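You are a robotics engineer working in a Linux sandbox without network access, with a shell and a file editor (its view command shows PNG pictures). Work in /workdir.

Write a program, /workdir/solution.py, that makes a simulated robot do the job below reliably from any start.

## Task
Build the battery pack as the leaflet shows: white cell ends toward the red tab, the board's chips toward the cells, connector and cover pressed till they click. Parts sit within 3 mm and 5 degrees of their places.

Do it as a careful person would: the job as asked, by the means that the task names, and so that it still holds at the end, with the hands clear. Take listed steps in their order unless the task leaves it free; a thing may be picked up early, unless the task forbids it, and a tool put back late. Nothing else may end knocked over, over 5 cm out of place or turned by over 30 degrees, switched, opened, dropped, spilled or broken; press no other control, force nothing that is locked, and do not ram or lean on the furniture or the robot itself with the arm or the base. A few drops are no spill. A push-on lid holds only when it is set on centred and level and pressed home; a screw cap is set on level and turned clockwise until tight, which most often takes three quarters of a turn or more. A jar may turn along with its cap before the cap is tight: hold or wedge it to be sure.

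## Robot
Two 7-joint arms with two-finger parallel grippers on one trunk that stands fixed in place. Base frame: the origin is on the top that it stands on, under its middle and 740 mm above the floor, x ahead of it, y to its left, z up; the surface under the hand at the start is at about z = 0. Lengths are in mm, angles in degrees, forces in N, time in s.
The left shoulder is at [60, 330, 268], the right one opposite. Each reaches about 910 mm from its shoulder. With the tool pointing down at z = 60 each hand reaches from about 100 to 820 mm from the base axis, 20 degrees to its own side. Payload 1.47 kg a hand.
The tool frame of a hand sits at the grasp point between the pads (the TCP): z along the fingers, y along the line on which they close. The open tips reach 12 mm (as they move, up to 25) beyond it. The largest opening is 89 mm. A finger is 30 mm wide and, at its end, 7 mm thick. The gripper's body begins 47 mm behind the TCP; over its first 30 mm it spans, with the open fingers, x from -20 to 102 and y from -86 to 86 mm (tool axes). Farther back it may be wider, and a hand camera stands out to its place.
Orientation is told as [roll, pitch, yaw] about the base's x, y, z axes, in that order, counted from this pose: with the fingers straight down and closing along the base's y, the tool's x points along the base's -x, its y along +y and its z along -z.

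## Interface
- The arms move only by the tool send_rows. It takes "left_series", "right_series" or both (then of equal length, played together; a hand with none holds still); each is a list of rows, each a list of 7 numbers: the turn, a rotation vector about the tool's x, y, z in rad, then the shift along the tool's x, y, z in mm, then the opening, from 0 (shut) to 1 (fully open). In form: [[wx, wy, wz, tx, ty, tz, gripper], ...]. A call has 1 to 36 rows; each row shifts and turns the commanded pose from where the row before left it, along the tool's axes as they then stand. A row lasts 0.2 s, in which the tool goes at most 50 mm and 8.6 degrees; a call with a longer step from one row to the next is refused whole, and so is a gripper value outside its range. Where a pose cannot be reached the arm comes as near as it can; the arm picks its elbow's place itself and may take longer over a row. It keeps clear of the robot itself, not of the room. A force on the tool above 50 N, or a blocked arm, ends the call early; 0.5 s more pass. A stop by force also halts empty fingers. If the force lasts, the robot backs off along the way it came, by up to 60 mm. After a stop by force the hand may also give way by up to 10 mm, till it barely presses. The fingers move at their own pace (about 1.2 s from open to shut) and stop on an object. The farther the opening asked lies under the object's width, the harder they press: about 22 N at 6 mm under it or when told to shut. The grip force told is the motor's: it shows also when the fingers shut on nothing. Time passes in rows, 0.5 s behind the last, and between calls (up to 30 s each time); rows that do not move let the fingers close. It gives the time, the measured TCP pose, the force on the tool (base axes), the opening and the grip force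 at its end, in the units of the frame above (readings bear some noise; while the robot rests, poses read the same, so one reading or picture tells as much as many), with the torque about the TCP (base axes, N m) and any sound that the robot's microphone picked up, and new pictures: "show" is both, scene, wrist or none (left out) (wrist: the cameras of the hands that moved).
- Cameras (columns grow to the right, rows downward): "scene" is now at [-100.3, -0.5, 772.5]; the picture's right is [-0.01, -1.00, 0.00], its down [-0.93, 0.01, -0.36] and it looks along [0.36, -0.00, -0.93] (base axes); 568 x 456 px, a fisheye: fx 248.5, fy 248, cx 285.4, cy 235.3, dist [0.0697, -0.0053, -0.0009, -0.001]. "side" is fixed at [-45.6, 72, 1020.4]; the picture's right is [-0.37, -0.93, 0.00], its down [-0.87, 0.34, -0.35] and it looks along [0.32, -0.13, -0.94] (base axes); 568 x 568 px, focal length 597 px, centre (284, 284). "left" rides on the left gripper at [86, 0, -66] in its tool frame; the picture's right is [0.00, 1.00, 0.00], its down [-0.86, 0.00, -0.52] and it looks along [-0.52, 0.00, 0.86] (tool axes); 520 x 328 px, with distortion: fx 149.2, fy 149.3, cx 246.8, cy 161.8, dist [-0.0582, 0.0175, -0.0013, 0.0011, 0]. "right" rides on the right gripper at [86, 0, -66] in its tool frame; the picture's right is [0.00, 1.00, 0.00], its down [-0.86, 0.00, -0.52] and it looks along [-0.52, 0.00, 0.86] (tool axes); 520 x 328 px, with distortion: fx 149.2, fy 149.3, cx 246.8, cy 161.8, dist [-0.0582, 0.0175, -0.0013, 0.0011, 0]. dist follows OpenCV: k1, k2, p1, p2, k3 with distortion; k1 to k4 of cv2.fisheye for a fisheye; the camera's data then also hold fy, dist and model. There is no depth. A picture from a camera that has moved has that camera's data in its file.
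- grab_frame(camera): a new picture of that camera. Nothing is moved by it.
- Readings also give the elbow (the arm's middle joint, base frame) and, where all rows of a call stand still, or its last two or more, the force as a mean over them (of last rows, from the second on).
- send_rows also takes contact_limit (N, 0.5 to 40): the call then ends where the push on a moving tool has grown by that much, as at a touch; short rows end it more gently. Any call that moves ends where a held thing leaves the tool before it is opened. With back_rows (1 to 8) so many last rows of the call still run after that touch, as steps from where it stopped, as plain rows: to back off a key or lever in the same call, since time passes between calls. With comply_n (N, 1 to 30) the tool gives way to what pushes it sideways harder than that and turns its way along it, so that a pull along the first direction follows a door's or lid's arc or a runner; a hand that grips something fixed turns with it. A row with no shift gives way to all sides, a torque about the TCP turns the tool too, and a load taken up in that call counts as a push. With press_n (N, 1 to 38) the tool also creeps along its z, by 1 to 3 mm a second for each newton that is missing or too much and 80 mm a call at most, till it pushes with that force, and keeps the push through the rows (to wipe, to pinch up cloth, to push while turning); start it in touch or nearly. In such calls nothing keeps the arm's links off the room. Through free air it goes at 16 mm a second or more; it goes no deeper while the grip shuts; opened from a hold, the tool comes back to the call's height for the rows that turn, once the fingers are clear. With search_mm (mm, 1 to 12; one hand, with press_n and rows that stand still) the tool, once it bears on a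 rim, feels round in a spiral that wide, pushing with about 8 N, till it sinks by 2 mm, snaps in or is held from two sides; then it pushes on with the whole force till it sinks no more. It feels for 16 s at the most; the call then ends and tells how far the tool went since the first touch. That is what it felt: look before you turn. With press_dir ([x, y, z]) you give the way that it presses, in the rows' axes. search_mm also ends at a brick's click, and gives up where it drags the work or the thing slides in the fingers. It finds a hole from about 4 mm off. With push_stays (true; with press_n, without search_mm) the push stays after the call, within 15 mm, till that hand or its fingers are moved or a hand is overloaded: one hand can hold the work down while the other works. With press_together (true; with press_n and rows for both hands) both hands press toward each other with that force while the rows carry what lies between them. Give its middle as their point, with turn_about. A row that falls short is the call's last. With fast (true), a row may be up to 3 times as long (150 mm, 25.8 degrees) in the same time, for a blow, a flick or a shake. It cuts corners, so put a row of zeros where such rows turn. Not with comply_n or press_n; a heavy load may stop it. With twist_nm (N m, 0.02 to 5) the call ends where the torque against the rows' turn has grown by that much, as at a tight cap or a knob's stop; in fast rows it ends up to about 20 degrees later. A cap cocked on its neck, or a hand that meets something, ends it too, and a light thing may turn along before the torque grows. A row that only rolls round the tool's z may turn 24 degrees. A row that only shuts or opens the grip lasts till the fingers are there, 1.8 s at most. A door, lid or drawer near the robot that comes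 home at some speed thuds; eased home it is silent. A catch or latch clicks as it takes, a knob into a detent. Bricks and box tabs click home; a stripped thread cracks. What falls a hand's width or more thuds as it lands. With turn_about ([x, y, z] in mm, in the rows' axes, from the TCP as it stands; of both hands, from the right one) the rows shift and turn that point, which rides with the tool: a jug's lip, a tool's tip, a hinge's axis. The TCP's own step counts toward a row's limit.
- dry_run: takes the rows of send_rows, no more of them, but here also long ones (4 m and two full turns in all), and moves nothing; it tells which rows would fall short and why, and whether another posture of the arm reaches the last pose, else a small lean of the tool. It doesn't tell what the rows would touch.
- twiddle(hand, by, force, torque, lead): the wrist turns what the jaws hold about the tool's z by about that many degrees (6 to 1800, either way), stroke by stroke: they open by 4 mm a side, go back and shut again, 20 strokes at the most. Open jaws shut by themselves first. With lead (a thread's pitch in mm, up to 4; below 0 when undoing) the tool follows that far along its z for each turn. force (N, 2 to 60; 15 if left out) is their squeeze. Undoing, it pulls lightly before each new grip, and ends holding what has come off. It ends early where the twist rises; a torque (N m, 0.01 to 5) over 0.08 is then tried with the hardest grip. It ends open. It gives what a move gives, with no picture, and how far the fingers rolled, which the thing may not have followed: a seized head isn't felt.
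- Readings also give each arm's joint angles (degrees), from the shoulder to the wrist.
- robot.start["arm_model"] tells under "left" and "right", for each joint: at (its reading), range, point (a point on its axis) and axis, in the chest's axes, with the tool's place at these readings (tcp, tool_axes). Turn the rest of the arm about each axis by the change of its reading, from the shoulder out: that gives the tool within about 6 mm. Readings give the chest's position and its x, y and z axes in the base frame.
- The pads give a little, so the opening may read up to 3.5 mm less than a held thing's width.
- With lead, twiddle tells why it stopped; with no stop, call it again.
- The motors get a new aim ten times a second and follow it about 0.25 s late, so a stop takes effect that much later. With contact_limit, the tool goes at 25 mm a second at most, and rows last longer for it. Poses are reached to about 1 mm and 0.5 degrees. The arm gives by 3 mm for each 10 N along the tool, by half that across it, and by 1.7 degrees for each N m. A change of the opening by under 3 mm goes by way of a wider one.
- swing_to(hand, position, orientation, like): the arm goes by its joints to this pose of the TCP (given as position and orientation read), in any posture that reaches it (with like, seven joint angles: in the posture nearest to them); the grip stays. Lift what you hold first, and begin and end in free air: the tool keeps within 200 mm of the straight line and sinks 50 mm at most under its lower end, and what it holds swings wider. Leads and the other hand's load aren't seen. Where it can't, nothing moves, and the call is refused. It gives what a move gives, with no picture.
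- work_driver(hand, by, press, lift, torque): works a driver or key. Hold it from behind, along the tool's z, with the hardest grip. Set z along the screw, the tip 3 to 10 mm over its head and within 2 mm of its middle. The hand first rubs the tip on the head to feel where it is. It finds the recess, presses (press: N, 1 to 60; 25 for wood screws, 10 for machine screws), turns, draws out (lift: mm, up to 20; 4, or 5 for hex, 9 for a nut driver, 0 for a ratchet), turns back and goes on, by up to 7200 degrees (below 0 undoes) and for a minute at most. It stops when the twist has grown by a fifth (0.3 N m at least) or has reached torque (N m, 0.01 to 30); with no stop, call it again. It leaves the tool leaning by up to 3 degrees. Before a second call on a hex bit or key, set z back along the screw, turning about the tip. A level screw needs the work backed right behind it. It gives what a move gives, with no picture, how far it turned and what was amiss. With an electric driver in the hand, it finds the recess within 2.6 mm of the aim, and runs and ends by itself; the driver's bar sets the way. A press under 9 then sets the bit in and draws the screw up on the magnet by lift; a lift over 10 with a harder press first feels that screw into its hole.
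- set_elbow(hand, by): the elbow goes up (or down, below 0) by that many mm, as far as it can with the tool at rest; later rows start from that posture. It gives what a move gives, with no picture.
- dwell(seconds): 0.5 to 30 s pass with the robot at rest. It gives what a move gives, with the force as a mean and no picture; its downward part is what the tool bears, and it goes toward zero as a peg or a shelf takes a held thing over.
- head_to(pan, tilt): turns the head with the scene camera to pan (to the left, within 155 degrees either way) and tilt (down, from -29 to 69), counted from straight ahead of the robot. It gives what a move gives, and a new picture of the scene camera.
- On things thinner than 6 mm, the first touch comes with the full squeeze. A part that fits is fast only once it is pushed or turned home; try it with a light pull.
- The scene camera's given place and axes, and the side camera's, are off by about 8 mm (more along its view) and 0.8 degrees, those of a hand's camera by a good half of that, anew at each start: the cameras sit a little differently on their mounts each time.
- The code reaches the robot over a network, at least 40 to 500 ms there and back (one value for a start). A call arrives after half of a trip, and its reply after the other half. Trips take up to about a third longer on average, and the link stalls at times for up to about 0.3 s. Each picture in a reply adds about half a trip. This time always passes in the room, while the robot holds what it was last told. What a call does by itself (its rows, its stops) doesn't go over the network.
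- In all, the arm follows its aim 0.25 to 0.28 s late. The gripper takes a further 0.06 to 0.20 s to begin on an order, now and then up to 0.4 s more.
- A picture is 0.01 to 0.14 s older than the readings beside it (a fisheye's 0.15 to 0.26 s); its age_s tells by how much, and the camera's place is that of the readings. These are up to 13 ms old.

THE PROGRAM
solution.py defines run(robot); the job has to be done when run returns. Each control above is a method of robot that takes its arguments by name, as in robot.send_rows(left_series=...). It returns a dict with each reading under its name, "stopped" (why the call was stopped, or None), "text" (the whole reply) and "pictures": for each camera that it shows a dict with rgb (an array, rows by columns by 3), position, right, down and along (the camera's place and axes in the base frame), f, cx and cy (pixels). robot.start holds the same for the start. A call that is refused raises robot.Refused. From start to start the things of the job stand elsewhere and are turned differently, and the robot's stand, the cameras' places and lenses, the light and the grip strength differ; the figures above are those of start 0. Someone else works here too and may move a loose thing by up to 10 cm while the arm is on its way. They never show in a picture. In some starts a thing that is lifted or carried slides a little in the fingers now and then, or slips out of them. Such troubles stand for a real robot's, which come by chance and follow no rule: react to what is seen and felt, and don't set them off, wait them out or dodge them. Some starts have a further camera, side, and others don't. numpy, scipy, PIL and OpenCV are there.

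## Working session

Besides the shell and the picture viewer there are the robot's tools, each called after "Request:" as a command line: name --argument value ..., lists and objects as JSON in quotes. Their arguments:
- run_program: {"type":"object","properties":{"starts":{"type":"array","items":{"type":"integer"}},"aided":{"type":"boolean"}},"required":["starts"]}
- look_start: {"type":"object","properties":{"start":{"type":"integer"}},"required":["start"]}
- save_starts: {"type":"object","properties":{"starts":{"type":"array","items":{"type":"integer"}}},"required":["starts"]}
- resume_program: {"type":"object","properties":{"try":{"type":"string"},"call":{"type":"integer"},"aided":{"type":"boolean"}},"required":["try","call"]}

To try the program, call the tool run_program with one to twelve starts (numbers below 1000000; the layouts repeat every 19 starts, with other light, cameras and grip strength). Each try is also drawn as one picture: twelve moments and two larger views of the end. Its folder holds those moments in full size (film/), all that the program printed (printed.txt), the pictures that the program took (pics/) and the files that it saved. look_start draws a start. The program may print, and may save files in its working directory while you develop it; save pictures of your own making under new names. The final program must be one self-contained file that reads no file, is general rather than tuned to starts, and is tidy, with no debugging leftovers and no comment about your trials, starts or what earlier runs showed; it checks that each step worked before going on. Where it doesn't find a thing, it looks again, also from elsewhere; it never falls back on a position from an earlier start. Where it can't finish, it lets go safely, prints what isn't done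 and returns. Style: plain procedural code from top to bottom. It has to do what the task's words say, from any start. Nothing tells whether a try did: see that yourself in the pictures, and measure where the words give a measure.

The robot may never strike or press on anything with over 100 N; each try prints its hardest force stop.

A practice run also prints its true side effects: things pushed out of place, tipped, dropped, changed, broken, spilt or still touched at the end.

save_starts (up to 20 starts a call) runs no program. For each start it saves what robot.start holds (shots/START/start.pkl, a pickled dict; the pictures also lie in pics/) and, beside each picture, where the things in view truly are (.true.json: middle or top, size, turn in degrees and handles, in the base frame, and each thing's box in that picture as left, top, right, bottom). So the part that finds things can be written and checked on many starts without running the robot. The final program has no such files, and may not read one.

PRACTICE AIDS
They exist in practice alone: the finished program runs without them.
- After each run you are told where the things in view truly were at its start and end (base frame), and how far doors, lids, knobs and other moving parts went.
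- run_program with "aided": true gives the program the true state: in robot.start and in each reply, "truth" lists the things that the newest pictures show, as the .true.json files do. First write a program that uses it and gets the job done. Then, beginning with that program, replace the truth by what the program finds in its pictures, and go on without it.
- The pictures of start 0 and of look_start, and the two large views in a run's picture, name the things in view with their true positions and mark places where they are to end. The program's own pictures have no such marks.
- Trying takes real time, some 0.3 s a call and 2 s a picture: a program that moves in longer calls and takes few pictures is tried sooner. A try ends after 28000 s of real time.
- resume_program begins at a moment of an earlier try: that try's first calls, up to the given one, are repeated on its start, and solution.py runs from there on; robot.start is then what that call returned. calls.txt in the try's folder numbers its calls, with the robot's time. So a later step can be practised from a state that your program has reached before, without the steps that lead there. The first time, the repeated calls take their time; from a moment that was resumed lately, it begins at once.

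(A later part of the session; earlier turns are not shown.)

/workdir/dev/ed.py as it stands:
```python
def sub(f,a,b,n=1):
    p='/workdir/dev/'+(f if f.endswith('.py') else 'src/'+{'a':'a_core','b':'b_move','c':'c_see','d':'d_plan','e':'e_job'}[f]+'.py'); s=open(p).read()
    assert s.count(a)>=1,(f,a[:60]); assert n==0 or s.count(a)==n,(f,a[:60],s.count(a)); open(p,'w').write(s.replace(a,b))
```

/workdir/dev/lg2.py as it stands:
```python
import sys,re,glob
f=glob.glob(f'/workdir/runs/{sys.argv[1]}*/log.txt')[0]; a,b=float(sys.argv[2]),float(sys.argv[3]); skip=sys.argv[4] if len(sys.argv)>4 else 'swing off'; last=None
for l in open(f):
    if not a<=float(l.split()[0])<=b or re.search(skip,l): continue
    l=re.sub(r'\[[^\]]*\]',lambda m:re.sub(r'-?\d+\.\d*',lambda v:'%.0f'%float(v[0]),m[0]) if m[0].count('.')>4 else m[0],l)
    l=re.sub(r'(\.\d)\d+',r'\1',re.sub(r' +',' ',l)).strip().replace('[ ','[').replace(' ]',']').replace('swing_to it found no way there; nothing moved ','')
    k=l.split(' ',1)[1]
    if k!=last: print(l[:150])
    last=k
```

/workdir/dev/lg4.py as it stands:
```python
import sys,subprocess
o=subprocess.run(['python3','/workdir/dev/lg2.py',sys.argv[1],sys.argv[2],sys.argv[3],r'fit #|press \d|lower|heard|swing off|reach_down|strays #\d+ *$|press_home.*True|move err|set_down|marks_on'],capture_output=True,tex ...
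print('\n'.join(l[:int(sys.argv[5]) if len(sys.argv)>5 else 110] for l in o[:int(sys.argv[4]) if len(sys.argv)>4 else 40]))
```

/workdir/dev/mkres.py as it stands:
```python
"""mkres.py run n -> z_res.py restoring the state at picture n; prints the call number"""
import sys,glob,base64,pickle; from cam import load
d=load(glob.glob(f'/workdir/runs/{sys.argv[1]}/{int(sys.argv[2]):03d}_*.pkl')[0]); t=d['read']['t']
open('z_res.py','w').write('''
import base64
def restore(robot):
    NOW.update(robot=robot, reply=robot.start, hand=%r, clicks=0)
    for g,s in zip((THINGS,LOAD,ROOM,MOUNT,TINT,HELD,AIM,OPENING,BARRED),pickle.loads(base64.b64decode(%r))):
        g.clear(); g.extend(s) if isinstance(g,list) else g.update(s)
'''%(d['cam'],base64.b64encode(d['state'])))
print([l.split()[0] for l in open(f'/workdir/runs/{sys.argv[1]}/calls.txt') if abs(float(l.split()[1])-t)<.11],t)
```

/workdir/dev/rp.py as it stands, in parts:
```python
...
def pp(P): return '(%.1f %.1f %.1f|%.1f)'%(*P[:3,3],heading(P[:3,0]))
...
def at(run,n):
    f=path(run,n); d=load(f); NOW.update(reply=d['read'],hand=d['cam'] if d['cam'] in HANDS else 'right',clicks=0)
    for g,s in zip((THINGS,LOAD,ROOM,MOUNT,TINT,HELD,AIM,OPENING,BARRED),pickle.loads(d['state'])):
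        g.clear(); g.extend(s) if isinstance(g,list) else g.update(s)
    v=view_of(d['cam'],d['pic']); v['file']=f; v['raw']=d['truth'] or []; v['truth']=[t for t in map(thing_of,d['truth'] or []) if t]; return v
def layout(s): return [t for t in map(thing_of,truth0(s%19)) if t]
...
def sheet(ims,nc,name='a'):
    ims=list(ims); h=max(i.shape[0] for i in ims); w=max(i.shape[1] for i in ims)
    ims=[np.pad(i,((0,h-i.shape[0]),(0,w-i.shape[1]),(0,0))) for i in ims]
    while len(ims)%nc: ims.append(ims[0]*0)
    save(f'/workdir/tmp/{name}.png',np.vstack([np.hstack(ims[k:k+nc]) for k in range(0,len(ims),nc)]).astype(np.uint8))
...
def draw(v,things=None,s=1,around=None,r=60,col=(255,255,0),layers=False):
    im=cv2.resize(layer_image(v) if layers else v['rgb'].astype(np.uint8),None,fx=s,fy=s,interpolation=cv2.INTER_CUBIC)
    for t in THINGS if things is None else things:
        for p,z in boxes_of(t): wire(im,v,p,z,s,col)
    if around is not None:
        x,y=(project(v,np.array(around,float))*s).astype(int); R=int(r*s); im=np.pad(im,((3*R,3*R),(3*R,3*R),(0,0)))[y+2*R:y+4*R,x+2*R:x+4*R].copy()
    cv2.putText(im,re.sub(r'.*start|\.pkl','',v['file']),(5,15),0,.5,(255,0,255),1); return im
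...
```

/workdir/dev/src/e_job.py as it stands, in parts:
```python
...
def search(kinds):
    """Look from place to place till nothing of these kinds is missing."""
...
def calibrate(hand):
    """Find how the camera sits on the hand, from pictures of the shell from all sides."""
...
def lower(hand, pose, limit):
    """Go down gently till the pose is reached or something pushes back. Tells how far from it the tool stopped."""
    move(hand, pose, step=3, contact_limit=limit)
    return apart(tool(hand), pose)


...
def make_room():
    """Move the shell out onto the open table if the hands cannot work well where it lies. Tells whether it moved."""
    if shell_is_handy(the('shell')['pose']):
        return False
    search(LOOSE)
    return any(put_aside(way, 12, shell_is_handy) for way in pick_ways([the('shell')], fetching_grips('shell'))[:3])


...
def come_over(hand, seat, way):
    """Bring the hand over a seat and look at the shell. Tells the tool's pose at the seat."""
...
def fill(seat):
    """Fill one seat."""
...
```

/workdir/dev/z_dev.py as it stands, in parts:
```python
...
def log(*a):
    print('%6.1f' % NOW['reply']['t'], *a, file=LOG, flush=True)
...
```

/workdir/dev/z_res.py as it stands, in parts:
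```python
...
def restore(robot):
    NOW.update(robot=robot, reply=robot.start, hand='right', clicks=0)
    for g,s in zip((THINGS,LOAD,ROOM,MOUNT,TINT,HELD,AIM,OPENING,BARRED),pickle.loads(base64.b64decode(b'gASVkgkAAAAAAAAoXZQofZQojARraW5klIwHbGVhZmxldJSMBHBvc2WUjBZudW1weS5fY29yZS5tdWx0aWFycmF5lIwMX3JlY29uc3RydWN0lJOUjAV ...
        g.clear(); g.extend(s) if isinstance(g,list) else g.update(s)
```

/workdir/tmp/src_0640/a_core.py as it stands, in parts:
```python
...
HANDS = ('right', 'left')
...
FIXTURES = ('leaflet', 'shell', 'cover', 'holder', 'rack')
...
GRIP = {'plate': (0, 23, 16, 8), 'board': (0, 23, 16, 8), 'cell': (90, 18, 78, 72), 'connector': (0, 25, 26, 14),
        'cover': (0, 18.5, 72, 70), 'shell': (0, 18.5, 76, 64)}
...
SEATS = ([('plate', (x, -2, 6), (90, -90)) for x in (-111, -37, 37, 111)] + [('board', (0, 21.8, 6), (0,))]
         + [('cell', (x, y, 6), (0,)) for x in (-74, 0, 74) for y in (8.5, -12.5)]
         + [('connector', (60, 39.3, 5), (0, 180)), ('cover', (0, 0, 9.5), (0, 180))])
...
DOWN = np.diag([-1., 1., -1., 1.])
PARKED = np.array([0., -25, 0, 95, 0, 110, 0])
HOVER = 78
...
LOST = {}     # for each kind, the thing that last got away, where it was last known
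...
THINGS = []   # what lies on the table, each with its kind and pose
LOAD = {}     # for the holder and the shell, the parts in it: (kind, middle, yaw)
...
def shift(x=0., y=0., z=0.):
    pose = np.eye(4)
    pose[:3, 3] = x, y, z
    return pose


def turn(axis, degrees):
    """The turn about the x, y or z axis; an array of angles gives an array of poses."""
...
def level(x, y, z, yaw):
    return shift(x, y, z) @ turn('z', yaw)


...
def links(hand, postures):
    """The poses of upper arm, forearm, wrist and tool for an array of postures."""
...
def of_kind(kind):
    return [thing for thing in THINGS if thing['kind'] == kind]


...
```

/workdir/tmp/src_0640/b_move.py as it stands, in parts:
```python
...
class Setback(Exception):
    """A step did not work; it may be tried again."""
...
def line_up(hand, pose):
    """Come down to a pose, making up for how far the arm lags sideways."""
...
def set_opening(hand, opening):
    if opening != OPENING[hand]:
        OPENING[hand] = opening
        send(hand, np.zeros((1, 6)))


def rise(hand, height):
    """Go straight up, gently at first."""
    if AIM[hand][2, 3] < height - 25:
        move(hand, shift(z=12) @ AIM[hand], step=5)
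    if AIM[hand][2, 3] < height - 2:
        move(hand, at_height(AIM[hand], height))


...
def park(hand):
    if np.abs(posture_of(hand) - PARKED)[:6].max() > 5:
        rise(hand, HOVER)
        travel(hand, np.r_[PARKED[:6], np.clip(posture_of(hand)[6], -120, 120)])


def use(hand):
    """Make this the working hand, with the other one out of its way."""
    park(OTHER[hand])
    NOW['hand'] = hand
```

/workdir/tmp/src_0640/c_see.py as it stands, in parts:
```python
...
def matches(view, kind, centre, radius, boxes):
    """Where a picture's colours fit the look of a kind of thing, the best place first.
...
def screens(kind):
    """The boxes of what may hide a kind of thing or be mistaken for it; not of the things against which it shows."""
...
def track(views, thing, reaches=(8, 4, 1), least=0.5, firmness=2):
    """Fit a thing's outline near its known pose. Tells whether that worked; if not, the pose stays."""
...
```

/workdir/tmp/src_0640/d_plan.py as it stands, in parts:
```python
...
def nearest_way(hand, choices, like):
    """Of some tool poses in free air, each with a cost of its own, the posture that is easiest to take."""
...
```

```bash
cd /workdir/dev; export OMP_NUM_THREADS=1; cat > t20.py <<'E'
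from rp import *
v=at('037_start209',5)
for s in (0,1,7,5):
    if s: THINGS[:]=[t for t in THINGS if t['kind']=='leaflet']+layout(s)
    shell=of_kind('shell')[0]
    for hand in HANDS:
        out=[]
        outward = ((330, 0) - shell['pose'][:2, 3]) / 5
        for yaw, x, z, lean, roll in ((90, 45, 78, 0, 0), (45, 0, 130, 20, 0), (0, -30, 78, 0, 0), (315, 0, 90, 0, 20),
                                  (270, 0, 78, 0, 0), (225, 0, 130, 20, 0), (180, -30, 78, 0, 0), (135, 0, 90, 0, -20)):
            pose = shell['pose'] @ turn('z', yaw) @ shift(x, 0, z - 6) @ turn('y', lean) @ turn('x', roll) @ DOWN
            choices = [(2 * step, shift(*step * outward, 40 * step) @ pose) for step in range(4)]
            q = nearest_way(hand, choices, PARKED)
            out.append(None if q is None else int(links(hand,q)[0,3,2,3]))
        print(s,hand,out)
E
python3 t20.py
```

```text
0 right [117, 130, 117, 209, 117, 209, 117, 209]
0 left [157, 130, 157, 130, 78, 210, 78, 130]
1 right [77, 129, 77, 90, 78, 129, 78, 90]
1 left [78, 130, 78, 89, 78, 129, 78, 90]
7 right [77, 129, 78, 89, 77, 129, 77, 89]
7 left [77, 129, 77, 130, 77, 129, 77, 89]
5 right [77, 129, 77, 130, 78, 129, 77, 90]
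5 left [77, 130, 77, 129, 78, 129, 78, 129]
```

```bash
cd /workdir/dev; python3 lg2.py 037_start218 395 500 "swing off" | cut -c1-150; python3 lg4.py 037_start218 860 1130 40 120; export OMP_NUM_THREADS=1; cat > t20.py <<'E'
from rp import *
ims=[]
for n in (52,53,54,55,56,58):
    v=at('037_start218',n)
    ims.append(draw(v,[],s=3,around=(315,115,12),r=66))
sheet(ims,3)
E
python3 t20.py
```

```text
398.4 fit #49 shell (325.7 44.8 6.0|-89.7) d (-0.1 0.2 0.0|0.1) [86] 19
398.4 pick cell left cost 0.6 grip 0.0 (309.1 470.1 9.0|-58.3) [-29 -20 0 165 0 35 2]
404.1 fit #50 rack (370.5 301.7 2.0|90.4) d (-0.4 -0.6 0.0|0.2) [100] 124
404.1 fit #50 cell (257.3 377.3 9.0|102.1) d (-0.1 -1.3 0.0|-0.2) [94] 10
404.1 fit #50 cell (310.1 470.7 9.0|-58.1) d (-1.7 2.2 0.0|1.9) [72] 23
404.1 fit #50 cell (257.3 377.4 9.0|102.1) d (3.0 -2.6 0.0|6.1) [94] 10
404.1 fit #50 cell (257.3 377.3 9.0|102.2) d (7.3 9.3 0.0|-29.8) [94] 10
404.1 reach_down cell (310.1 470.7 9.0|-58.1)
409.8 lower z 27.5 of 27.0 False
419.3 fit #52 shell (325.7 44.7 6.0|-89.7) d (0.1 -0.0 0.0|-0.0) [86 87] 50
424.6 lower z 41.5 of 42.8 False
429.8 fit #53 cell (309.3 120.7 12.0|-84.6) d (-2.1 -3.5 0.0|5.1) [83] 11
429.8 SETBACK the cell did not drop into its bay #53
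432.7 fit #54 shell (325.3 44.6 6.0|-89.6) d (0.1 -0.4 0.0|0.1) [80] 18
435.9 fit #55 cell (225.2 150.8 9.0|-72.8) d (1.7 -0.7 0.0|-0.8) [100] 22
435.9 fit #55 cell (311.8 120.2 16.0|-87.1) d (0.5 -0.1 0.0|8.9) [87] 24
435.9 fit #55 cell (258.9 364.7 9.0|-79.0) d (5.5 -2.2 0.0|-7.0) [82] 15
435.9 fit #55 cell (312.5 119.8 16.0|-80.3) d (-9.6 -9.0 0.0|-32.3) [42] 9
435.9 fit #55 cell (314.0 89.1 16.0|-85.2) d (1.1 -13.9 0.0|-37.2) [22] 0
435.9 search {} ce(225,151) ce(177,251) ce(257,377) ce(526,279) ce(312,120)
443.3 fit #56 shell (325.3 44.4 6.0|-89.7) d (0.1 0.0 0.0|-0.1) [79 97] 42
449.9 lower z 48.6 of 40.4 True
451.7 press 5 N -> z 48.4 F [-1.5, -0.8, 5.2] M [0.0, 0.0, 0.0]
453.6 press 14 N -> z 48.2 F [-3.3, 2.0, 13.7] M [-0.0, 0.0, 0.0]
455.2 press_home cell 2.8 False 1
456.2 settle (311.8 120.2 16.0|-87.1) False
466.6 reach_down stray cell (311.0 121.1 30.5|-87.1)
470.9 lower z 50.6 of 50.3 False
473.9 SETBACK the cell is not where it was last seen #56
476.4 lift_off cell (311.0 121.1 16.0|-87.1) False
481.9 fit #57 shell (325.8 44.8 6.0|-89.8) d (-0.3 0.5 0.0|-0.1) [80] 25
485.4 fit #58 cell (311.5 120.1 16.0|-85.5) d (-0.8 1.8 0.0|-1.5) [73] 24
485.4 fit #58 cell (175.8 252.2 9.0|-147.9) d (-2.9 0.8 0.0|-3.9) [100] 21
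485.4 fit #58 cell (225.4 150.4 9.0|-71.8) d (2.5 -1.9 0.0|12.2) [100] 14
485.4 fit #58 cell (259.1 364.2 9.0|-78.9) d (6.6 -2.1 0.0|-6.9) [88] 16
485.4 fit #58 cell (311.5 120.1 16.0|-85.5) d (-5.1 -10.8 0.0|-25.5) [72] 24
485.4 fit #58 cell (218.3 171.5 9.0|109.8) d (-1.6 -8.3 0.0|-22.2) [72] 0
485.4 search {} ce(225,150) ce(176,252) ce(257,376) ce(526,279) ce(311,120)
493.1 fit #59 shell (325.8 44.4 6.0|-89.8) d (0.3 0.0 0.0|-0.0) [76 99] 43
499.1 lower z 48.4 of 40.4 True
865.1 SETBACK the cell is not where it was last seen #80
867.6 lift_off cell (308.1 116.8 16.0|-84.1) False
876.0 search {} ce(225,151) ce(175,252) ce(257,376) ce(526,279) ce(310,119)
895.1 press_home cell 2.8 False 1
896.1 settle (309.6 118.7 16.0|-84.8) False
913.6 SETBACK the cell is not where it was last seen #83
916.0 lift_off cell (307.7 118.6 16.0|-84.8) False
925.9 search {} ce(226,150) ce(176,252) ce(257,376) ce(526,279) ce(310,118)
944.6 press_home cell 3.1 False 1
945.6 settle (309.6 118.4 16.0|-84.6) False
963.6 STOP stopped in row 3 (left hand): the held thing left the tool; the commanded pose is now the measured one
964.8 SETBACK the cell slipped from the hand #86
964.8 lift_off cell (309.0 119.9 16.0|-84.6) False
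973.0 search {} ce(224,150) ce(175,252) ce(257,376) ce(526,279) ce(310,118)
992.2 press_home cell 2.9 False 1
993.2 settle (310.3 117.9 16.0|-84.5) False
1010.8 SETBACK the cell is not where it was last seen #89
1013.3 lift_off cell (311.4 118.1 16.0|-84.5) False
1021.7 search {} ce(225,151) ce(175,252) ce(257,376) ce(526,279) ce(310,117)
1040.7 press_home cell 2.9 False 1
1041.7 settle (310.4 116.9 16.0|-84.7) False
1059.2 SETBACK the cell is not where it was last seen #92
1061.6 lift_off cell (309.4 118.7 16.0|-84.7) False
1070.0 search {} ce(225,151) ce(176,252) ce(257,376) ce(526,279) ce(311,117)
1088.3 settle (310.8 116.7 16.0|-85.1) True
1088.3 fill DONE 7 cell
1091.2 pick cell right cost 1.0 grip 0.0 (225.1 150.6 9.0|-72.0) [71 19 -0 119 0 42 -127]
1127.9 fill DONE 8 cell
```

View /workdir/tmp/a.png

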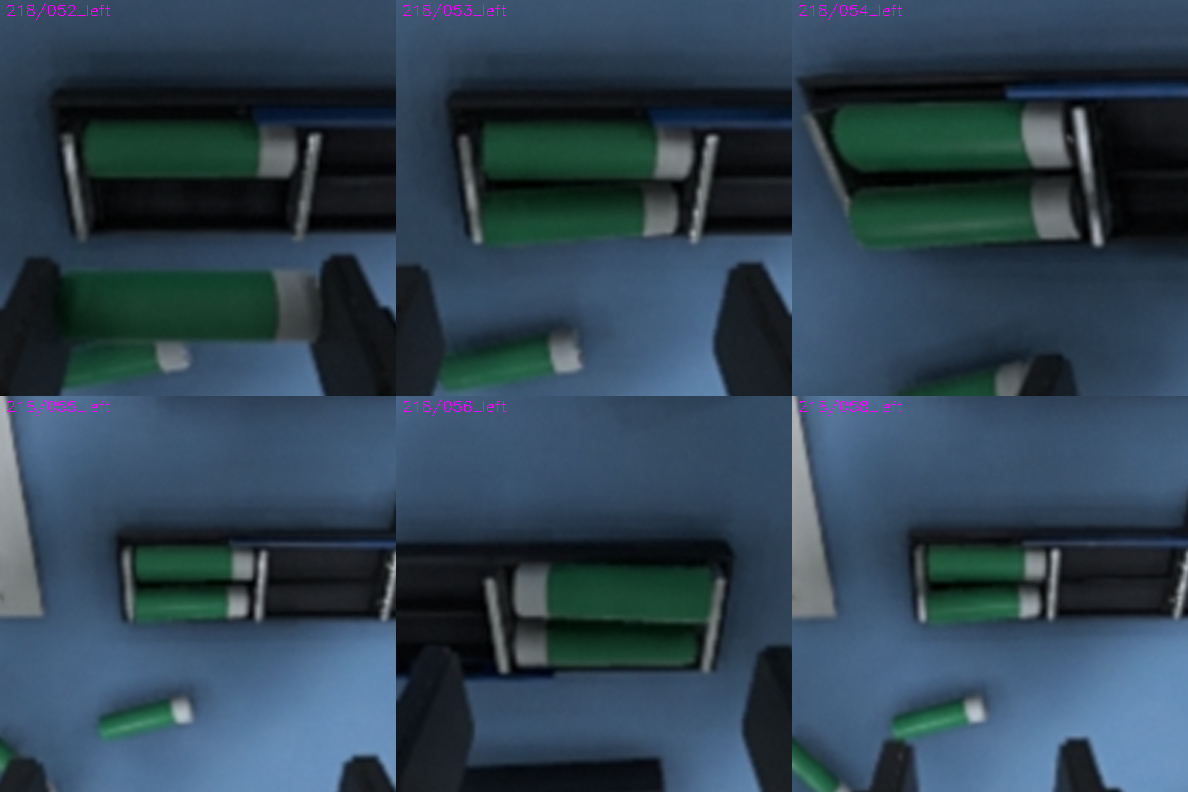

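```bash
cd /workdir/dev; python3 lg2.py 037_start217 690 840 "swing off|lower|reach_down" | grep -v "cell\|cover (" | cut -c1-130; export OMP_NUM_THREADS=1; cat > t20.py <<'E'
from rp import *
ims=[]
for n,c in ((85,(208,-242)),(87,(208,-242)),(89,(219,-240)),(91,(219,-240))):
    v=at('037_start217',n)
    ims.append(draw(v,[],s=5,around=(*c,8),r=30))
    ims.append(draw(v,[],s=5,around=(*c,8),r=30,layers=True))
    print(n,[(round(float(s),2),pp(p)) for s,p,_ in matches(v,'connector',c,30,screens('connector'))])
sheet(ims,4)
E
python3 t20.py
```

```text
695.3 fit #84 shell (307.9 0.2 6.0|-85.1) d (-0.4 -0.1 0.0|0.0) [77] 27
695.3 pick connector left cost 0.1 grip 0.0 (207.4 -242.5 8.0|120.3) [76 33 -0 97 0 50 16]
700.2 fit #85 connector (207.5 -241.5 8.0|120.6) d (0.8 -0.6 0.0|0.3) [74] 12
700.2 fit #85 connector (207.5 -241.5 8.0|120.6) d (-1.0 0.5 0.0|0.6) [74] 12
700.2 fit #85 connector (221.9 -265.5 8.0|122.0) d (-5.6 0.4 0.0|2.0) [23] 0
700.2 fit #85 connector (212.6 -225.1 8.0|23.8) d (-1.3 -7.2 0.0|-12.2) [41] 8
700.2 SETBACK the connector is not where it was last seen #85
700.2 retrieve connector (207.4 -242.5 8.0|120.3)
708.7 strays #86 (207.4 -243.6 5.0|120.0) (313.6 -100.2 17.0|180.0)
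718.7 fit #87 flat connector (204.3 -239.4 5.0|118.6) d (-1.0 1.8 0.0|-1.4) [51] 10
718.7 fit #87 flat connector (204.3 -239.4 5.0|118.7) d (0.0 -0.0 0.0|0.0) [51] 10
718.7 fit #87 connector (207.8 -241.7 8.0|-58.6) d (1.9 -0.7 0.0|1.4) [81] 12
718.7 fit #87 connector (219.5 -261.6 8.0|-60.8) d (1.7 -0.9 0.0|-0.8) [30] 0
718.7 fit #87 connector (207.4 -241.2 8.0|-58.6) d (24.7 -0.4 0.0|1.4) [61] 0
718.7 inspect connector (207.4 -243.6 5.0|120.0) -> []
733.7 set_down (219.3 -240.4 28.1|-149.9)
742.1 lift_off connector (207.4 -243.6 5.0|120.0) True
742.1 retrieve connector (220.0 -240.0 8.7|120.1)
748.9 strays #88 (219.2 -240.8 5.0|120.0) (307.3 -104.5 17.0|168.0)
757.1 fit #89 flat connector (221.6 -234.2 5.0|121.9) d (2.1 -1.6 0.0|1.9) [49] 8
757.1 fit #89 connector (221.4 -239.1 8.0|-58.1) d (2.1 -1.0 0.0|1.9) [79] 12
757.1 fit #89 connector (233.2 -258.5 8.0|-60.9) d (1.5 -0.9 0.0|-0.9) [32] 0
757.1 fit #89 connector (222.2 -238.9 8.0|-60.8) d (25.7 0.2 0.0|-0.8) [67] 0
757.1 inspect connector (219.2 -240.8 5.0|120.0) -> []
773.2 set_down (219.3 -240.4 28.1|-150.0)
781.5 lift_off connector (219.2 -240.8 5.0|120.0) True
781.5 retrieve connector (220.0 -240.8 9.0|120.1)
788.3 strays #90 (219.2 -241.6 5.0|120.0)
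798.0 fit #91 flat connector (223.0 -234.5 5.0|122.0) d (0.1 -2.1 0.0|2.0) [53] 11
798.0 fit #91 flat connector (223.0 -234.5 5.0|122.0) d (-0.0 -0.0 0.0|-0.1) [53] 11
798.0 fit #91 connector (222.4 -238.8 8.0|-57.8) d (3.3 -0.6 0.0|2.2) [80] 12
798.0 fit #91 connector (233.9 -257.4 8.0|-58.4) d (1.9 -0.3 0.0|1.6) [31] 0
798.0 fit #91 connector (223.1 -238.5 8.0|-60.9) d (26.7 0.6 0.0|-0.9) [61] 0
798.0 inspect connector (219.2 -241.6 5.0|120.0) -> []
812.6 set_down (219.3 -240.4 28.1|-149.9)
820.8 lift_off connector (219.2 -241.6 5.0|120.0) True
820.8 retrieve connector (219.9 -239.6 8.8|120.1)
827.5 strays #92 (221.1 -240.4 5.0|120.0)
835.7 fit #93 flat connector (219.2 -234.5 5.0|119.7) d (0.9 1.7 0.0|-0.3) [50] 9
835.7 fit #93 flat connector (219.2 -234.5 5.0|119.7) d (0.0 0.0 0.0|0.0) [50] 9
835.7 fit #93 connector (223.4 -236.9 8.0|-60.6) d (0.6 0.0 0.0|-0.6) [85] 12
835.7 fit #93 connector (223.5 -236.9 8.0|-60.6) d (0.0 0.0 0.0|-0.0) [85] 12
835.7 inspect connector (221.1 -240.4 5.0|120.0) -> [('connector', '(223.5 -236.9 8.0|119.4)', None)]
835.7 pick connector left cost 0.0 grip 0.0 (223.5 -236.9 8.0|119.4) [74 33 -0 98 0 50 13]
840.0 fit #94 holder (336.0 -301.1 2.0|-108.8) d (-0.1 -0.3 0.0|0.1) [86] 80
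840.0 fit #94 connector (223.5 -237.2 8.0|119.3) d (-0.3 0.1 0.0|-0.1) [70] 12
840.0 fit #94 connector (223.5 -237.2 8.0|119.3) d (-3.1 -0.6 0.0|-0.7) [68] 12
840.0 fit #94 connector (237.3 -260.2 8.0|126.3) d (-6.5 -0.7 0.0|6.3) [22] 0
840.0 fit #94 connector (229.5 -194.9 8.0|132.0) d (0.0 0.0 0.0|-0.0) [0] 0
840.0 SETBACK the connector is not where it was last seen #94
840.0 retrieve connector (223.5 -236.9 8.0|119.4)
85 [(0.95, '(206.0 -240.0 8.0|-60.0)'), (0.42, '(218.0 -260.0 8.0|-60.0)'), (0.35, '(208.0 -218.0 8.0|36.0)')]
87 [(0.99, '(208.0 -240.0 8.0|-60.0)'), (0.37, '(196.0 -220.0 8.0|-60.0)'), (0.35, '(220.0 -260.0 8.0|-60.0)')]
89 [(1.0, '(221.0 -238.0 8.0|-60.0)'), (0.39, '(209.0 -218.0 8.0|-60.0)'), (0.36, '(233.0 -258.0 8.0|-60.0)')]
91 [(0.99, '(223.0 -238.0 8.0|-60.0)'), (0.39, '(211.0 -218.0 8.0|-60.0)'), (0.32, '(235.0 -258.0 8.0|-60.0)')]
```

View /workdir/tmp/a.png

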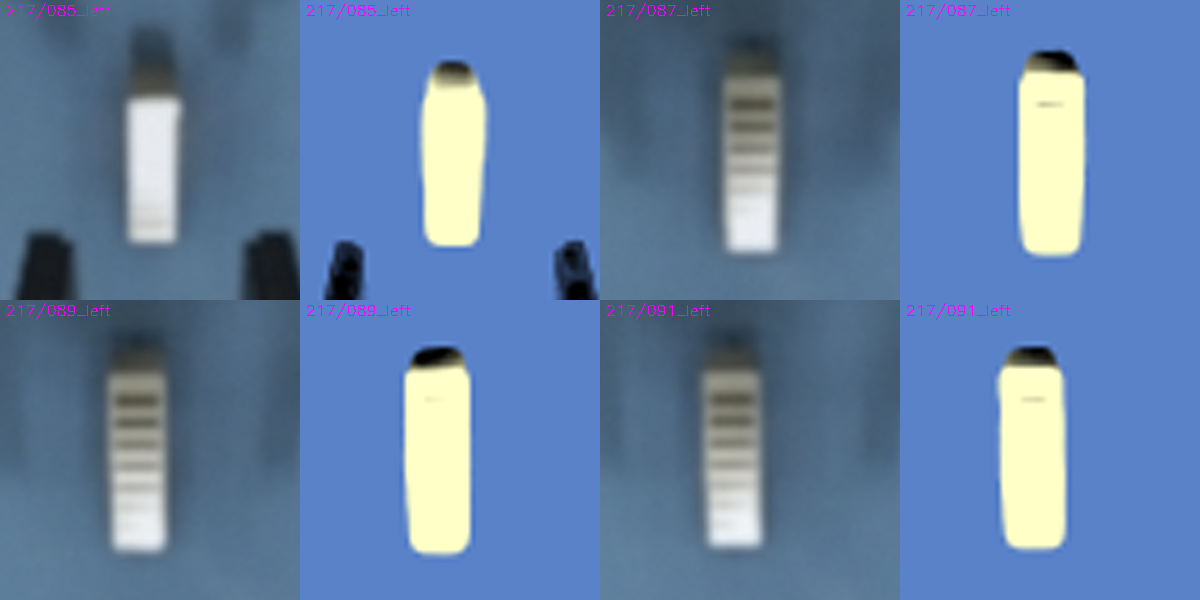

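```bash
cd /workdir/dev; python3 lg2.py 037_start212 505 560 "swing off|fit #.*(rack|shell|cover)" | cut -c1-130;  python3 lg2.py 037_start214 365 395 "swing off|fit #.*(rack|shell|cover)" | cut -c1-130 | head -20; python3 lg2.py 037_start226 355 378 "swing off|fit #.*(rack|shell|cover)" | cut -c1-130 | head -20;  export OMP_NUM_THREADS=1; cat > t20.py <<'E'
from rp import *
ims=[]
for s,n in ((212,62),(212,63),(212,64),(212,65),(214,44),(214,45),(226,50),(226,51)):
    v=at(f'037_start{s}',n)
    ims.append(draw(v,[t for t in THINGS if t['kind']=='cell'],s=1)[:,60:460])
sheet(ims,4)
E
python3 t20.py
```

```text
505.5 fit #60 cell (372.7 11.7 12.0|-94.3) d (0.1 0.9 0.0|-0.6) [96] 23
505.5 fill DONE 8 cell
508.1 pick cell left cost 0.0 grip 0.0 (376.7 183.6 9.0|174.0) [25 -7 0 153 0 34 -71]
513.5 fit #62 cell (376.0 185.8 9.0|172.7) d (-1.7 1.5 0.0|4.7) [83] 24
513.5 fit #62 cell (240.3 164.8 9.0|72.5) d (-2.8 5.8 0.0|0.5) [95] 23
513.5 fit #62 cell (387.9 185.3 9.0|-4.7) d (-7.5 -12.3 0.0|-40.7) [77] 18
513.5 reach_down cell (376.0 185.8 9.0|172.7)
519.5 lower z 34.1 of 27.0 True
519.5 SETBACK the fingers did not get down to the cell #62
522.2 pick cell left cost 0.0 grip 0.0 (376.0 185.8 9.0|172.7) [24 -7 -0 153 -0 34 107]
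527.9 fit #63 cell (345.6 189.4 9.0|175.4) d (-3.6 0.4 0.0|-4.6) [85] 23
527.9 fit #63 cell (241.4 166.4 9.0|71.9) d (-1.8 4.3 0.0|11.9) [88] 8
527.9 fit #63 cell (329.4 190.7 9.0|176.3) d (-5.3 13.7 0.0|44.3) [40] 0
527.9 fit #63 cell (345.2 194.2 9.0|163.7) d (-2.9 14.2 0.0|43.7) [26] 8
527.9 SETBACK the cell lies otherwise than it seemed #63
527.9 pick cell left cost 0.1 grip 0.0 (345.6 189.4 9.0|175.4) [26 -13 0 159 0 34 112]
532.0 fit #64 cell (345.6 190.5 9.0|173.4) d (0.0 -1.1 0.0|-6.6) [100] 24
532.0 fit #64 cell (237.8 155.3 9.0|-107.5) d (-8.8 1.6 0.0|0.5) [91] 11
532.0 fit #64 cell (330.0 192.5 9.0|172.9) d (-1.7 14.5 0.0|40.9) [51] 0
532.0 fit #64 cell (237.1 155.9 9.0|-109.1) d (-11.9 -7.6 0.0|-49.1) [68] 11
532.0 fit #64 cell (345.6 193.8 9.0|165.8) d (-1.3 17.0 0.0|45.8) [39] 13
532.0 reach_down cell (345.6 190.5 9.0|173.4)
538.0 move err 3.0 d 21 [25 -6 1 160 0 27 109] [25 -2 0 160 0 22 109]
538.0 lower z 27.6 of 27.0 False
538.0 SETBACK the fingers did not get down to the cell #64
540.5 pick cell right cost 1.0 grip 0.0 (345.6 190.5 9.0|173.4) [61 33 0 96 -0 50 -22]
549.5 fit #65 cell (345.4 189.9 9.0|173.3) d (-1.5 -1.8 0.0|5.3) [100] 23
549.5 fit #65 cell (237.9 155.6 9.0|-107.9) d (-4.2 3.1 0.0|0.1) [96] 8
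549.5 fit #65 cell (345.4 190.3 9.0|172.2) d (-0.7 14.4 0.0|40.2) [75] 23
549.5 reach_down cell (345.4 189.9 9.0|173.3)
555.1 lower z 26.4 of 27.0 False
366.4 pick cell left cost 0.0 grip 0.0 (162.7 0.4 9.0|60.0) [73 -8 0 154 0 34 43]
374.6 fit #44 cell (164.3 -0.0 9.0|61.2) d (-0.6 0.1 0.0|1.2) [100] 23
374.6 reach_down cell (164.3 -0.0 9.0|61.2)
379.7 lower z 33.6 of 27.0 True
379.7 SETBACK the fingers did not get down to the cell #44
382.2 pick cell left cost 0.1 grip 0.0 (384.2 279.7 9.0|-32.4) [9 -11 0 157 0 34 -114]
387.9 fit #45 cell (383.8 278.9 9.0|-34.4) d (-1.0 0.7 0.0|1.6) [98] 23
387.9 fit #45 cell (299.2 343.4 9.0|-134.0) d (2.4 0.8 0.0|-2.0) [98] 18
387.9 fit #45 cell (350.6 300.5 9.0|147.5) d (2.6 -1.9 0.0|-8.5) [33] 0
387.9 fit #45 cell (324.4 369.1 9.0|45.5) d (-3.8 13.4 0.0|45.5) [66] 0
387.9 fit #45 cell (304.6 333.3 13.0|-116.8) d (1.3 -10.5 0.0|-32.8) [22] 5
387.9 fit #45 cell (326.6 371.2 9.0|45.3) d (-1.6 -1.9 0.0|-2.7) [63] 0
387.9 fit #45 cell (301.5 311.1 13.0|-91.1) d (9.0 -0.8 0.0|-7.1) [14] 3
387.9 reach_down cell (383.8 278.9 9.0|-34.4)
393.8 lower z 27.1 of 27.0 False
357.3 fit #48 cell (322.4 98.2 12.0|-91.4) d (0.3 0.2 0.0|-0.0) [90] 23
357.3 fill DONE 6 cell
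359.6 pick cell left cost 0.3 grip 0.0 (221.3 73.9 9.0|-86.4) [58 -16 -0 162 -0 34 61]
363.3 fit #50 cell (115.8 68.3 9.0|11.3) d (-0.5 -0.1 0.0|0.2) [88] 10
363.3 fit #50 cell (221.6 73.3 9.0|-86.4) d (-1.3 0.5 0.0|-2.4) [98] 23
363.3 fit #50 cell (115.8 68.3 9.0|11.3) d (10.3 -1.8 0.0|-0.7) [88] 10
363.3 fit #50 cell (91.2 63.5 9.0|-166.4) d (-10.0 -9.2 0.0|-34.4) [41] 0
363.3 reach_down cell (221.6 73.3 9.0|-86.4)
368.3 lower z 32.4 of 27.0 True
368.3 SETBACK the fingers did not get down to the cell #50
370.4 pick cell left cost 0.3 grip 0.0 (221.6 73.3 9.0|-86.4) [58 -16 0 162 0 34 -119]
375.8 fit #51 cell (116.4 68.4 9.0|10.8) d (0.6 0.0 0.0|-0.6) [96] 12
375.8 fit #51 cell (239.5 122.0 9.0|-85.7) d (1.4 1.7 0.0|-1.7) [100] 18
375.8 fit #51 cell (116.4 68.4 9.0|10.8) d (0.5 -1.0 0.0|-1.2) [96] 12
375.8 fit #51 cell (99.9 -115.8 9.0|60.5) d (-299.2 0.1 0.0|0.5) [0] 0
375.8 SETBACK the cell is not where it was last seen #51
375.8 pick cell left cost 0.7 grip 0.0 (455.4 348.8 9.0|58.8) [-3 1 0 144 -0 35 146]
```

View /workdir/tmp/a.png

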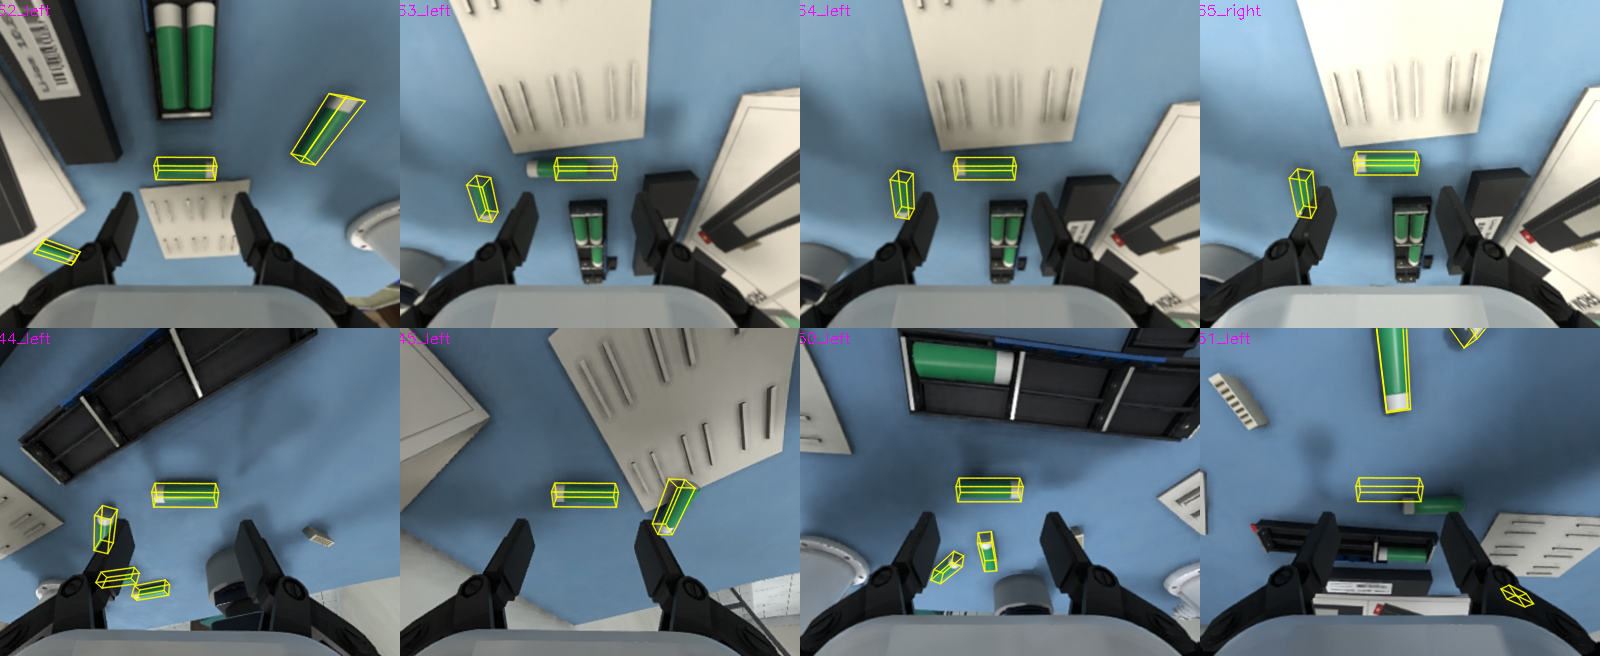

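```bash
cd /workdir/dev; cat > e1.py <<'E'
from ed import sub
sub('e','''    make_room()
    use(hand)
    shell, postures''','''    use(hand)
    shell, postures''')
sub('e','''    if not LOAD['shell'] and make_room():
        return
''','''    if not LOAD['shell'] and make_room():
        for hand in HANDS:
            calibrate(hand)
        return
''')
sub('e','''def settle(pose):
    """Press on a cell that fell into a free bay the right way round. Tells whether it is home there."""''','''def let_down(hand, pose):
    """Go down over a cell's bay as far as the plates let the fingers. Tells whether nothing was in the way."""
    line_up(hand, shift(z=24) @ pose)
    return lower(hand, shift(z=12.3) @ pose, 6) < 4


def settle(pose):
    """Centre and press a cell that fell into a free bay the right way round. Tells whether it is home there."""''')
sub('e','''            come_over(hand, seat, way)
            home = press_home''','''            set_opening(hand, 86)
            for opening in (64, GRIP['cell'][3]) if let_down(hand, come_over(hand, seat, way)) else ():
                set_opening(hand, opening)
            home = press_home''')
sub('e','''    line_up(hand, shift(z=24) @ pose)
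    if lower(hand, shift(z=12.3) @ pose, 6) > 4:
        raise Setback('something''','''    if not let_down(hand, pose):
        raise Setback('something''')
sub('c','''        fitted = track([view], thing, (16, 8, 4, 1) if kind in FIXTURES else (8, 4, 1), 0.85 if small else 0.5)
''','''        least = 0.5 if not small else 0.62 if score > 0.9 else 0.85
        fitted = track([view], thing, (16, 8, 4, 1) if kind in FIXTURES else (8, 4, 1), least)
''')
E
python3 e1.py; python3 - <<'E'
import glob,re,numpy as np
for f in sorted(glob.glob('/workdir/runs/037*/log.txt')):
    L=open(f).read().split('\n'); o=[]
    for a,b in zip(L,L[1:]):
        m=re.search(r'cell .* d \((\S+) (\S+) \S+\|(\S+)\)',a)
        if m and 'DONE' in b: o.append('%s,%s'%(m[1],m[2]))
    print(f[-11:-8],' '.join(o))
# shares of connector fits
S=[]
for f in sorted(glob.glob('/workdir/runs/03[0-7]*/log.txt')):
    L=open(f).read().split('\n')
    for i,a in enumerate(L):
        if 'inspect connector' in a and "[('flat connector'" in a:
            S+=[int(re.search(r'\[ ?(\d+)\]',b)[1]) for b in L[max(i-9,0):i] if re.search(r'fit #\d+ connector',b)]
print(sorted(S)[-15:],len(S))
E
python3 mkres.py 037_start218 54
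```

```text
209 
210 0.1,-0.3 0.0,-1.9 0.3,-0.9 0.4,-1.9 0.3,-0.3 -0.2,-0.8
211 0.1,-0.4 0.4,0.4 -0.5,0.3 0.7,-1.1 -1.0,-0.4 -0.0,-0.5
212 0.7,-0.3 0.3,-1.2 0.1,0.9 0.4,-0.4 0.2,-0.2 0.0,-1.0
213 -0.1,-0.2 0.3,-0.5 0.5,-0.8 0.0,-0.6 0.5,-0.4 0.5,-0.3
214 0.8,0.9 -0.0,-1.2 0.1,0.2 -0.2,-0.5 -0.5,0.2 0.3,-1.0
215 0.6,-0.4 -1.8,0.9 0.0,0.5 1.0,-1.3 -0.7,0.1 0.1,-0.8
216 -0.5,1.1 0.2,0.5 0.3,0.4 -0.6,-0.3 -0.6,-0.0 -0.3,-2.1
217 -0.0,0.6 -0.3,-0.5 0.7,0.7 -0.0,-1.9 -0.5,-0.5 -0.0,-1.1
218 0.5,0.2 0.0,0.3 -0.0,-0.6 -0.1,-0.6 0.3,1.4
225 0.6,0.5 0.3,-0.7 0.4,0.2 0.1,-0.5 -0.7,0.7 -0.4,-0.1
226 0.3,0.2 0.6,-0.2 0.4,0.4 0.6,-0.9 0.2,-0.2 0.1,-0.9
[54, 55, 55, 55, 56, 57, 57, 57, 57, 57, 57, 58, 58, 60, 63] 118
['232'] 432.7
```

```bash
cd /workdir/dev; sed -i 's/0.62 if score > 0.9/0.65 if score > 0.9/' src/c_see.py; cat > ex15.py <<'E'

def run(robot):
    restore(robot); LOST['cell']={'kind':'cell','pose':level(314,115,12,-90)}
    for attempt in range(3):
        try:
            for h in HANDS: rise(h,HOVER)
            fill(SEATS[6]); break
        except Setback: pass
        except Failure as f: log('FAILURE',f); break
    for h in HANDS: rise(h,HOVER); park(h)
E
./mk.sh src/*.py z_dev.py z_res.py ex15.py
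```

```text
(no output)
```

Request:
resume_program --try "037_start218" --call 232

```text
start 218: the program ran to its end; ended at 456 s after 20 calls; force stops 0; side effects: none; picture: runs/038_start218/film.png
truly, at the start (base frame, mm): battery shell middle [336.0, 34.0, 6.0], turned -90.0 degrees; battery cell middle [378.0, 210.0, 13.0], turned -112.0 degrees; battery cell middle [227.0, 151.0, 9.0], turned -74.0 degrees; battery cell middle [310.0, 470.0, 9.0], turned -59.0 degrees; battery cell middle [176.0, 251.0, 9.0], turned -147.0 degrees; battery cell middle [258.0, 378.0, 9.0], turned 101.0 degrees; battery cell middle [526.0, 277.0, 9.0], turned -71.0 degrees; contact plate middle [288.0, -169.0, 13.0], turned -73.0 degrees; contact plate middle [300.0, -207.0, 13.0], turned -73.0 degrees; contact plate middle [312.0, -245.0, 13.0], turned -73.0 degrees; contact plate middle [323.0, -284.0, 13.0], turned -73.0 degrees; protection board middle [368.0, -207.0, 13.0], turned -73.0 degrees; connector block middle [479.0, -363.0, 8.0], turned 159.0 degrees; battery cover middle [457.0, 29.0, 10.0], turned -86.0 degrees; ribbed cell holder middle [370.0, 302.0, 4.0], turned -90.0 degrees; leaflet middle [619.0, -9.0, 133.0], turned -90.0 degrees
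truly, at the end (base frame, mm): battery shell middle [337.0, 36.0, 6.0], turned -90.0 degrees; battery cell middle [334.0, 118.0, 12.0], turned -89.0 degrees; battery cell middle [227.0, 151.0, 9.0], turned -74.0 degrees; battery cell middle [312.0, 118.0, 12.0], turned -90.0 degrees; battery cell middle [176.0, 251.0, 9.0], turned -147.0 degrees; battery cell middle [258.0, 378.0, 9.0], turned 101.0 degrees; battery cell middle [526.0, 277.0, 9.0], turned -71.0 degrees; contact plate middle [324.0, 8.0, 12.0], turned -90.0 degrees; contact plate middle [324.0, 155.0, 12.0], turned 90.0 degrees; contact plate middle [324.0, 81.0, 12.0], turned -90.0 degrees; contact plate middle [324.0, -66.0, 12.0], turned 90.0 degrees; protection board middle [347.0, 44.0, 12.0], turned -90.0 degrees; connector block middle [479.0, -363.0, 8.0], turned 159.0 degrees; battery cover middle [457.0, 29.0, 10.0], turned -86.0 degrees
```

```bash
cd /workdir/dev; grep -v "swing off" ../runs/038_start218/log.txt | cut -c1-150 | head -30
```

```text
 423.7     fit #1 shell (325.4 44.5 6.0|-89.6) d (0.2 -0.3 0.0|0.1) [79] 18
 426.8     fit #2 cell (225.2 150.5 9.0|-72.9) d (2.8 0.4 0.0|-0.9) [100] 22
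 426.8     fit #2 cell (312.0 119.7 16.0|-87.1) d (1.2 1.1 0.0|-3.1) [90] 23
 426.8     fit #2 cell (259.1 363.9 9.0|-79.0) d (0.7 -1.2 0.0|-7.0) [91] 15
 426.8     fit #2 cell (330.2 128.3 16.0|47.4) d (5.1 -3.3 0.0|-0.6) [36] 5
 426.8     fit #2 cell (312.6 107.6 16.0|-86.9) d (-7.1 -11.7 0.0|-26.9) [37] 1
 426.8 search {} ce(225,150) ce(177,251) ce(257,376) ce(526,279) ce(312,120)
 435.7     fit #3 shell (325.5 44.3 6.0|-89.6) d (0.1 0.1 0.0|0.0) [80 96] 38
 440.7 lower z 43.0 of 42.3 False
 448.8 lower z 45.3 of 40.4 True
 450.6 press 5 N -> z 45.2 F [-1.2, -0.6, 4.3] M [0.01, -0.02, 0.05]
 452.2 press_home cell -0.2 True -1
 453.3 settle (312.0 119.7 16.0|-87.1) True
 453.3 fill DONE 7 cell
```

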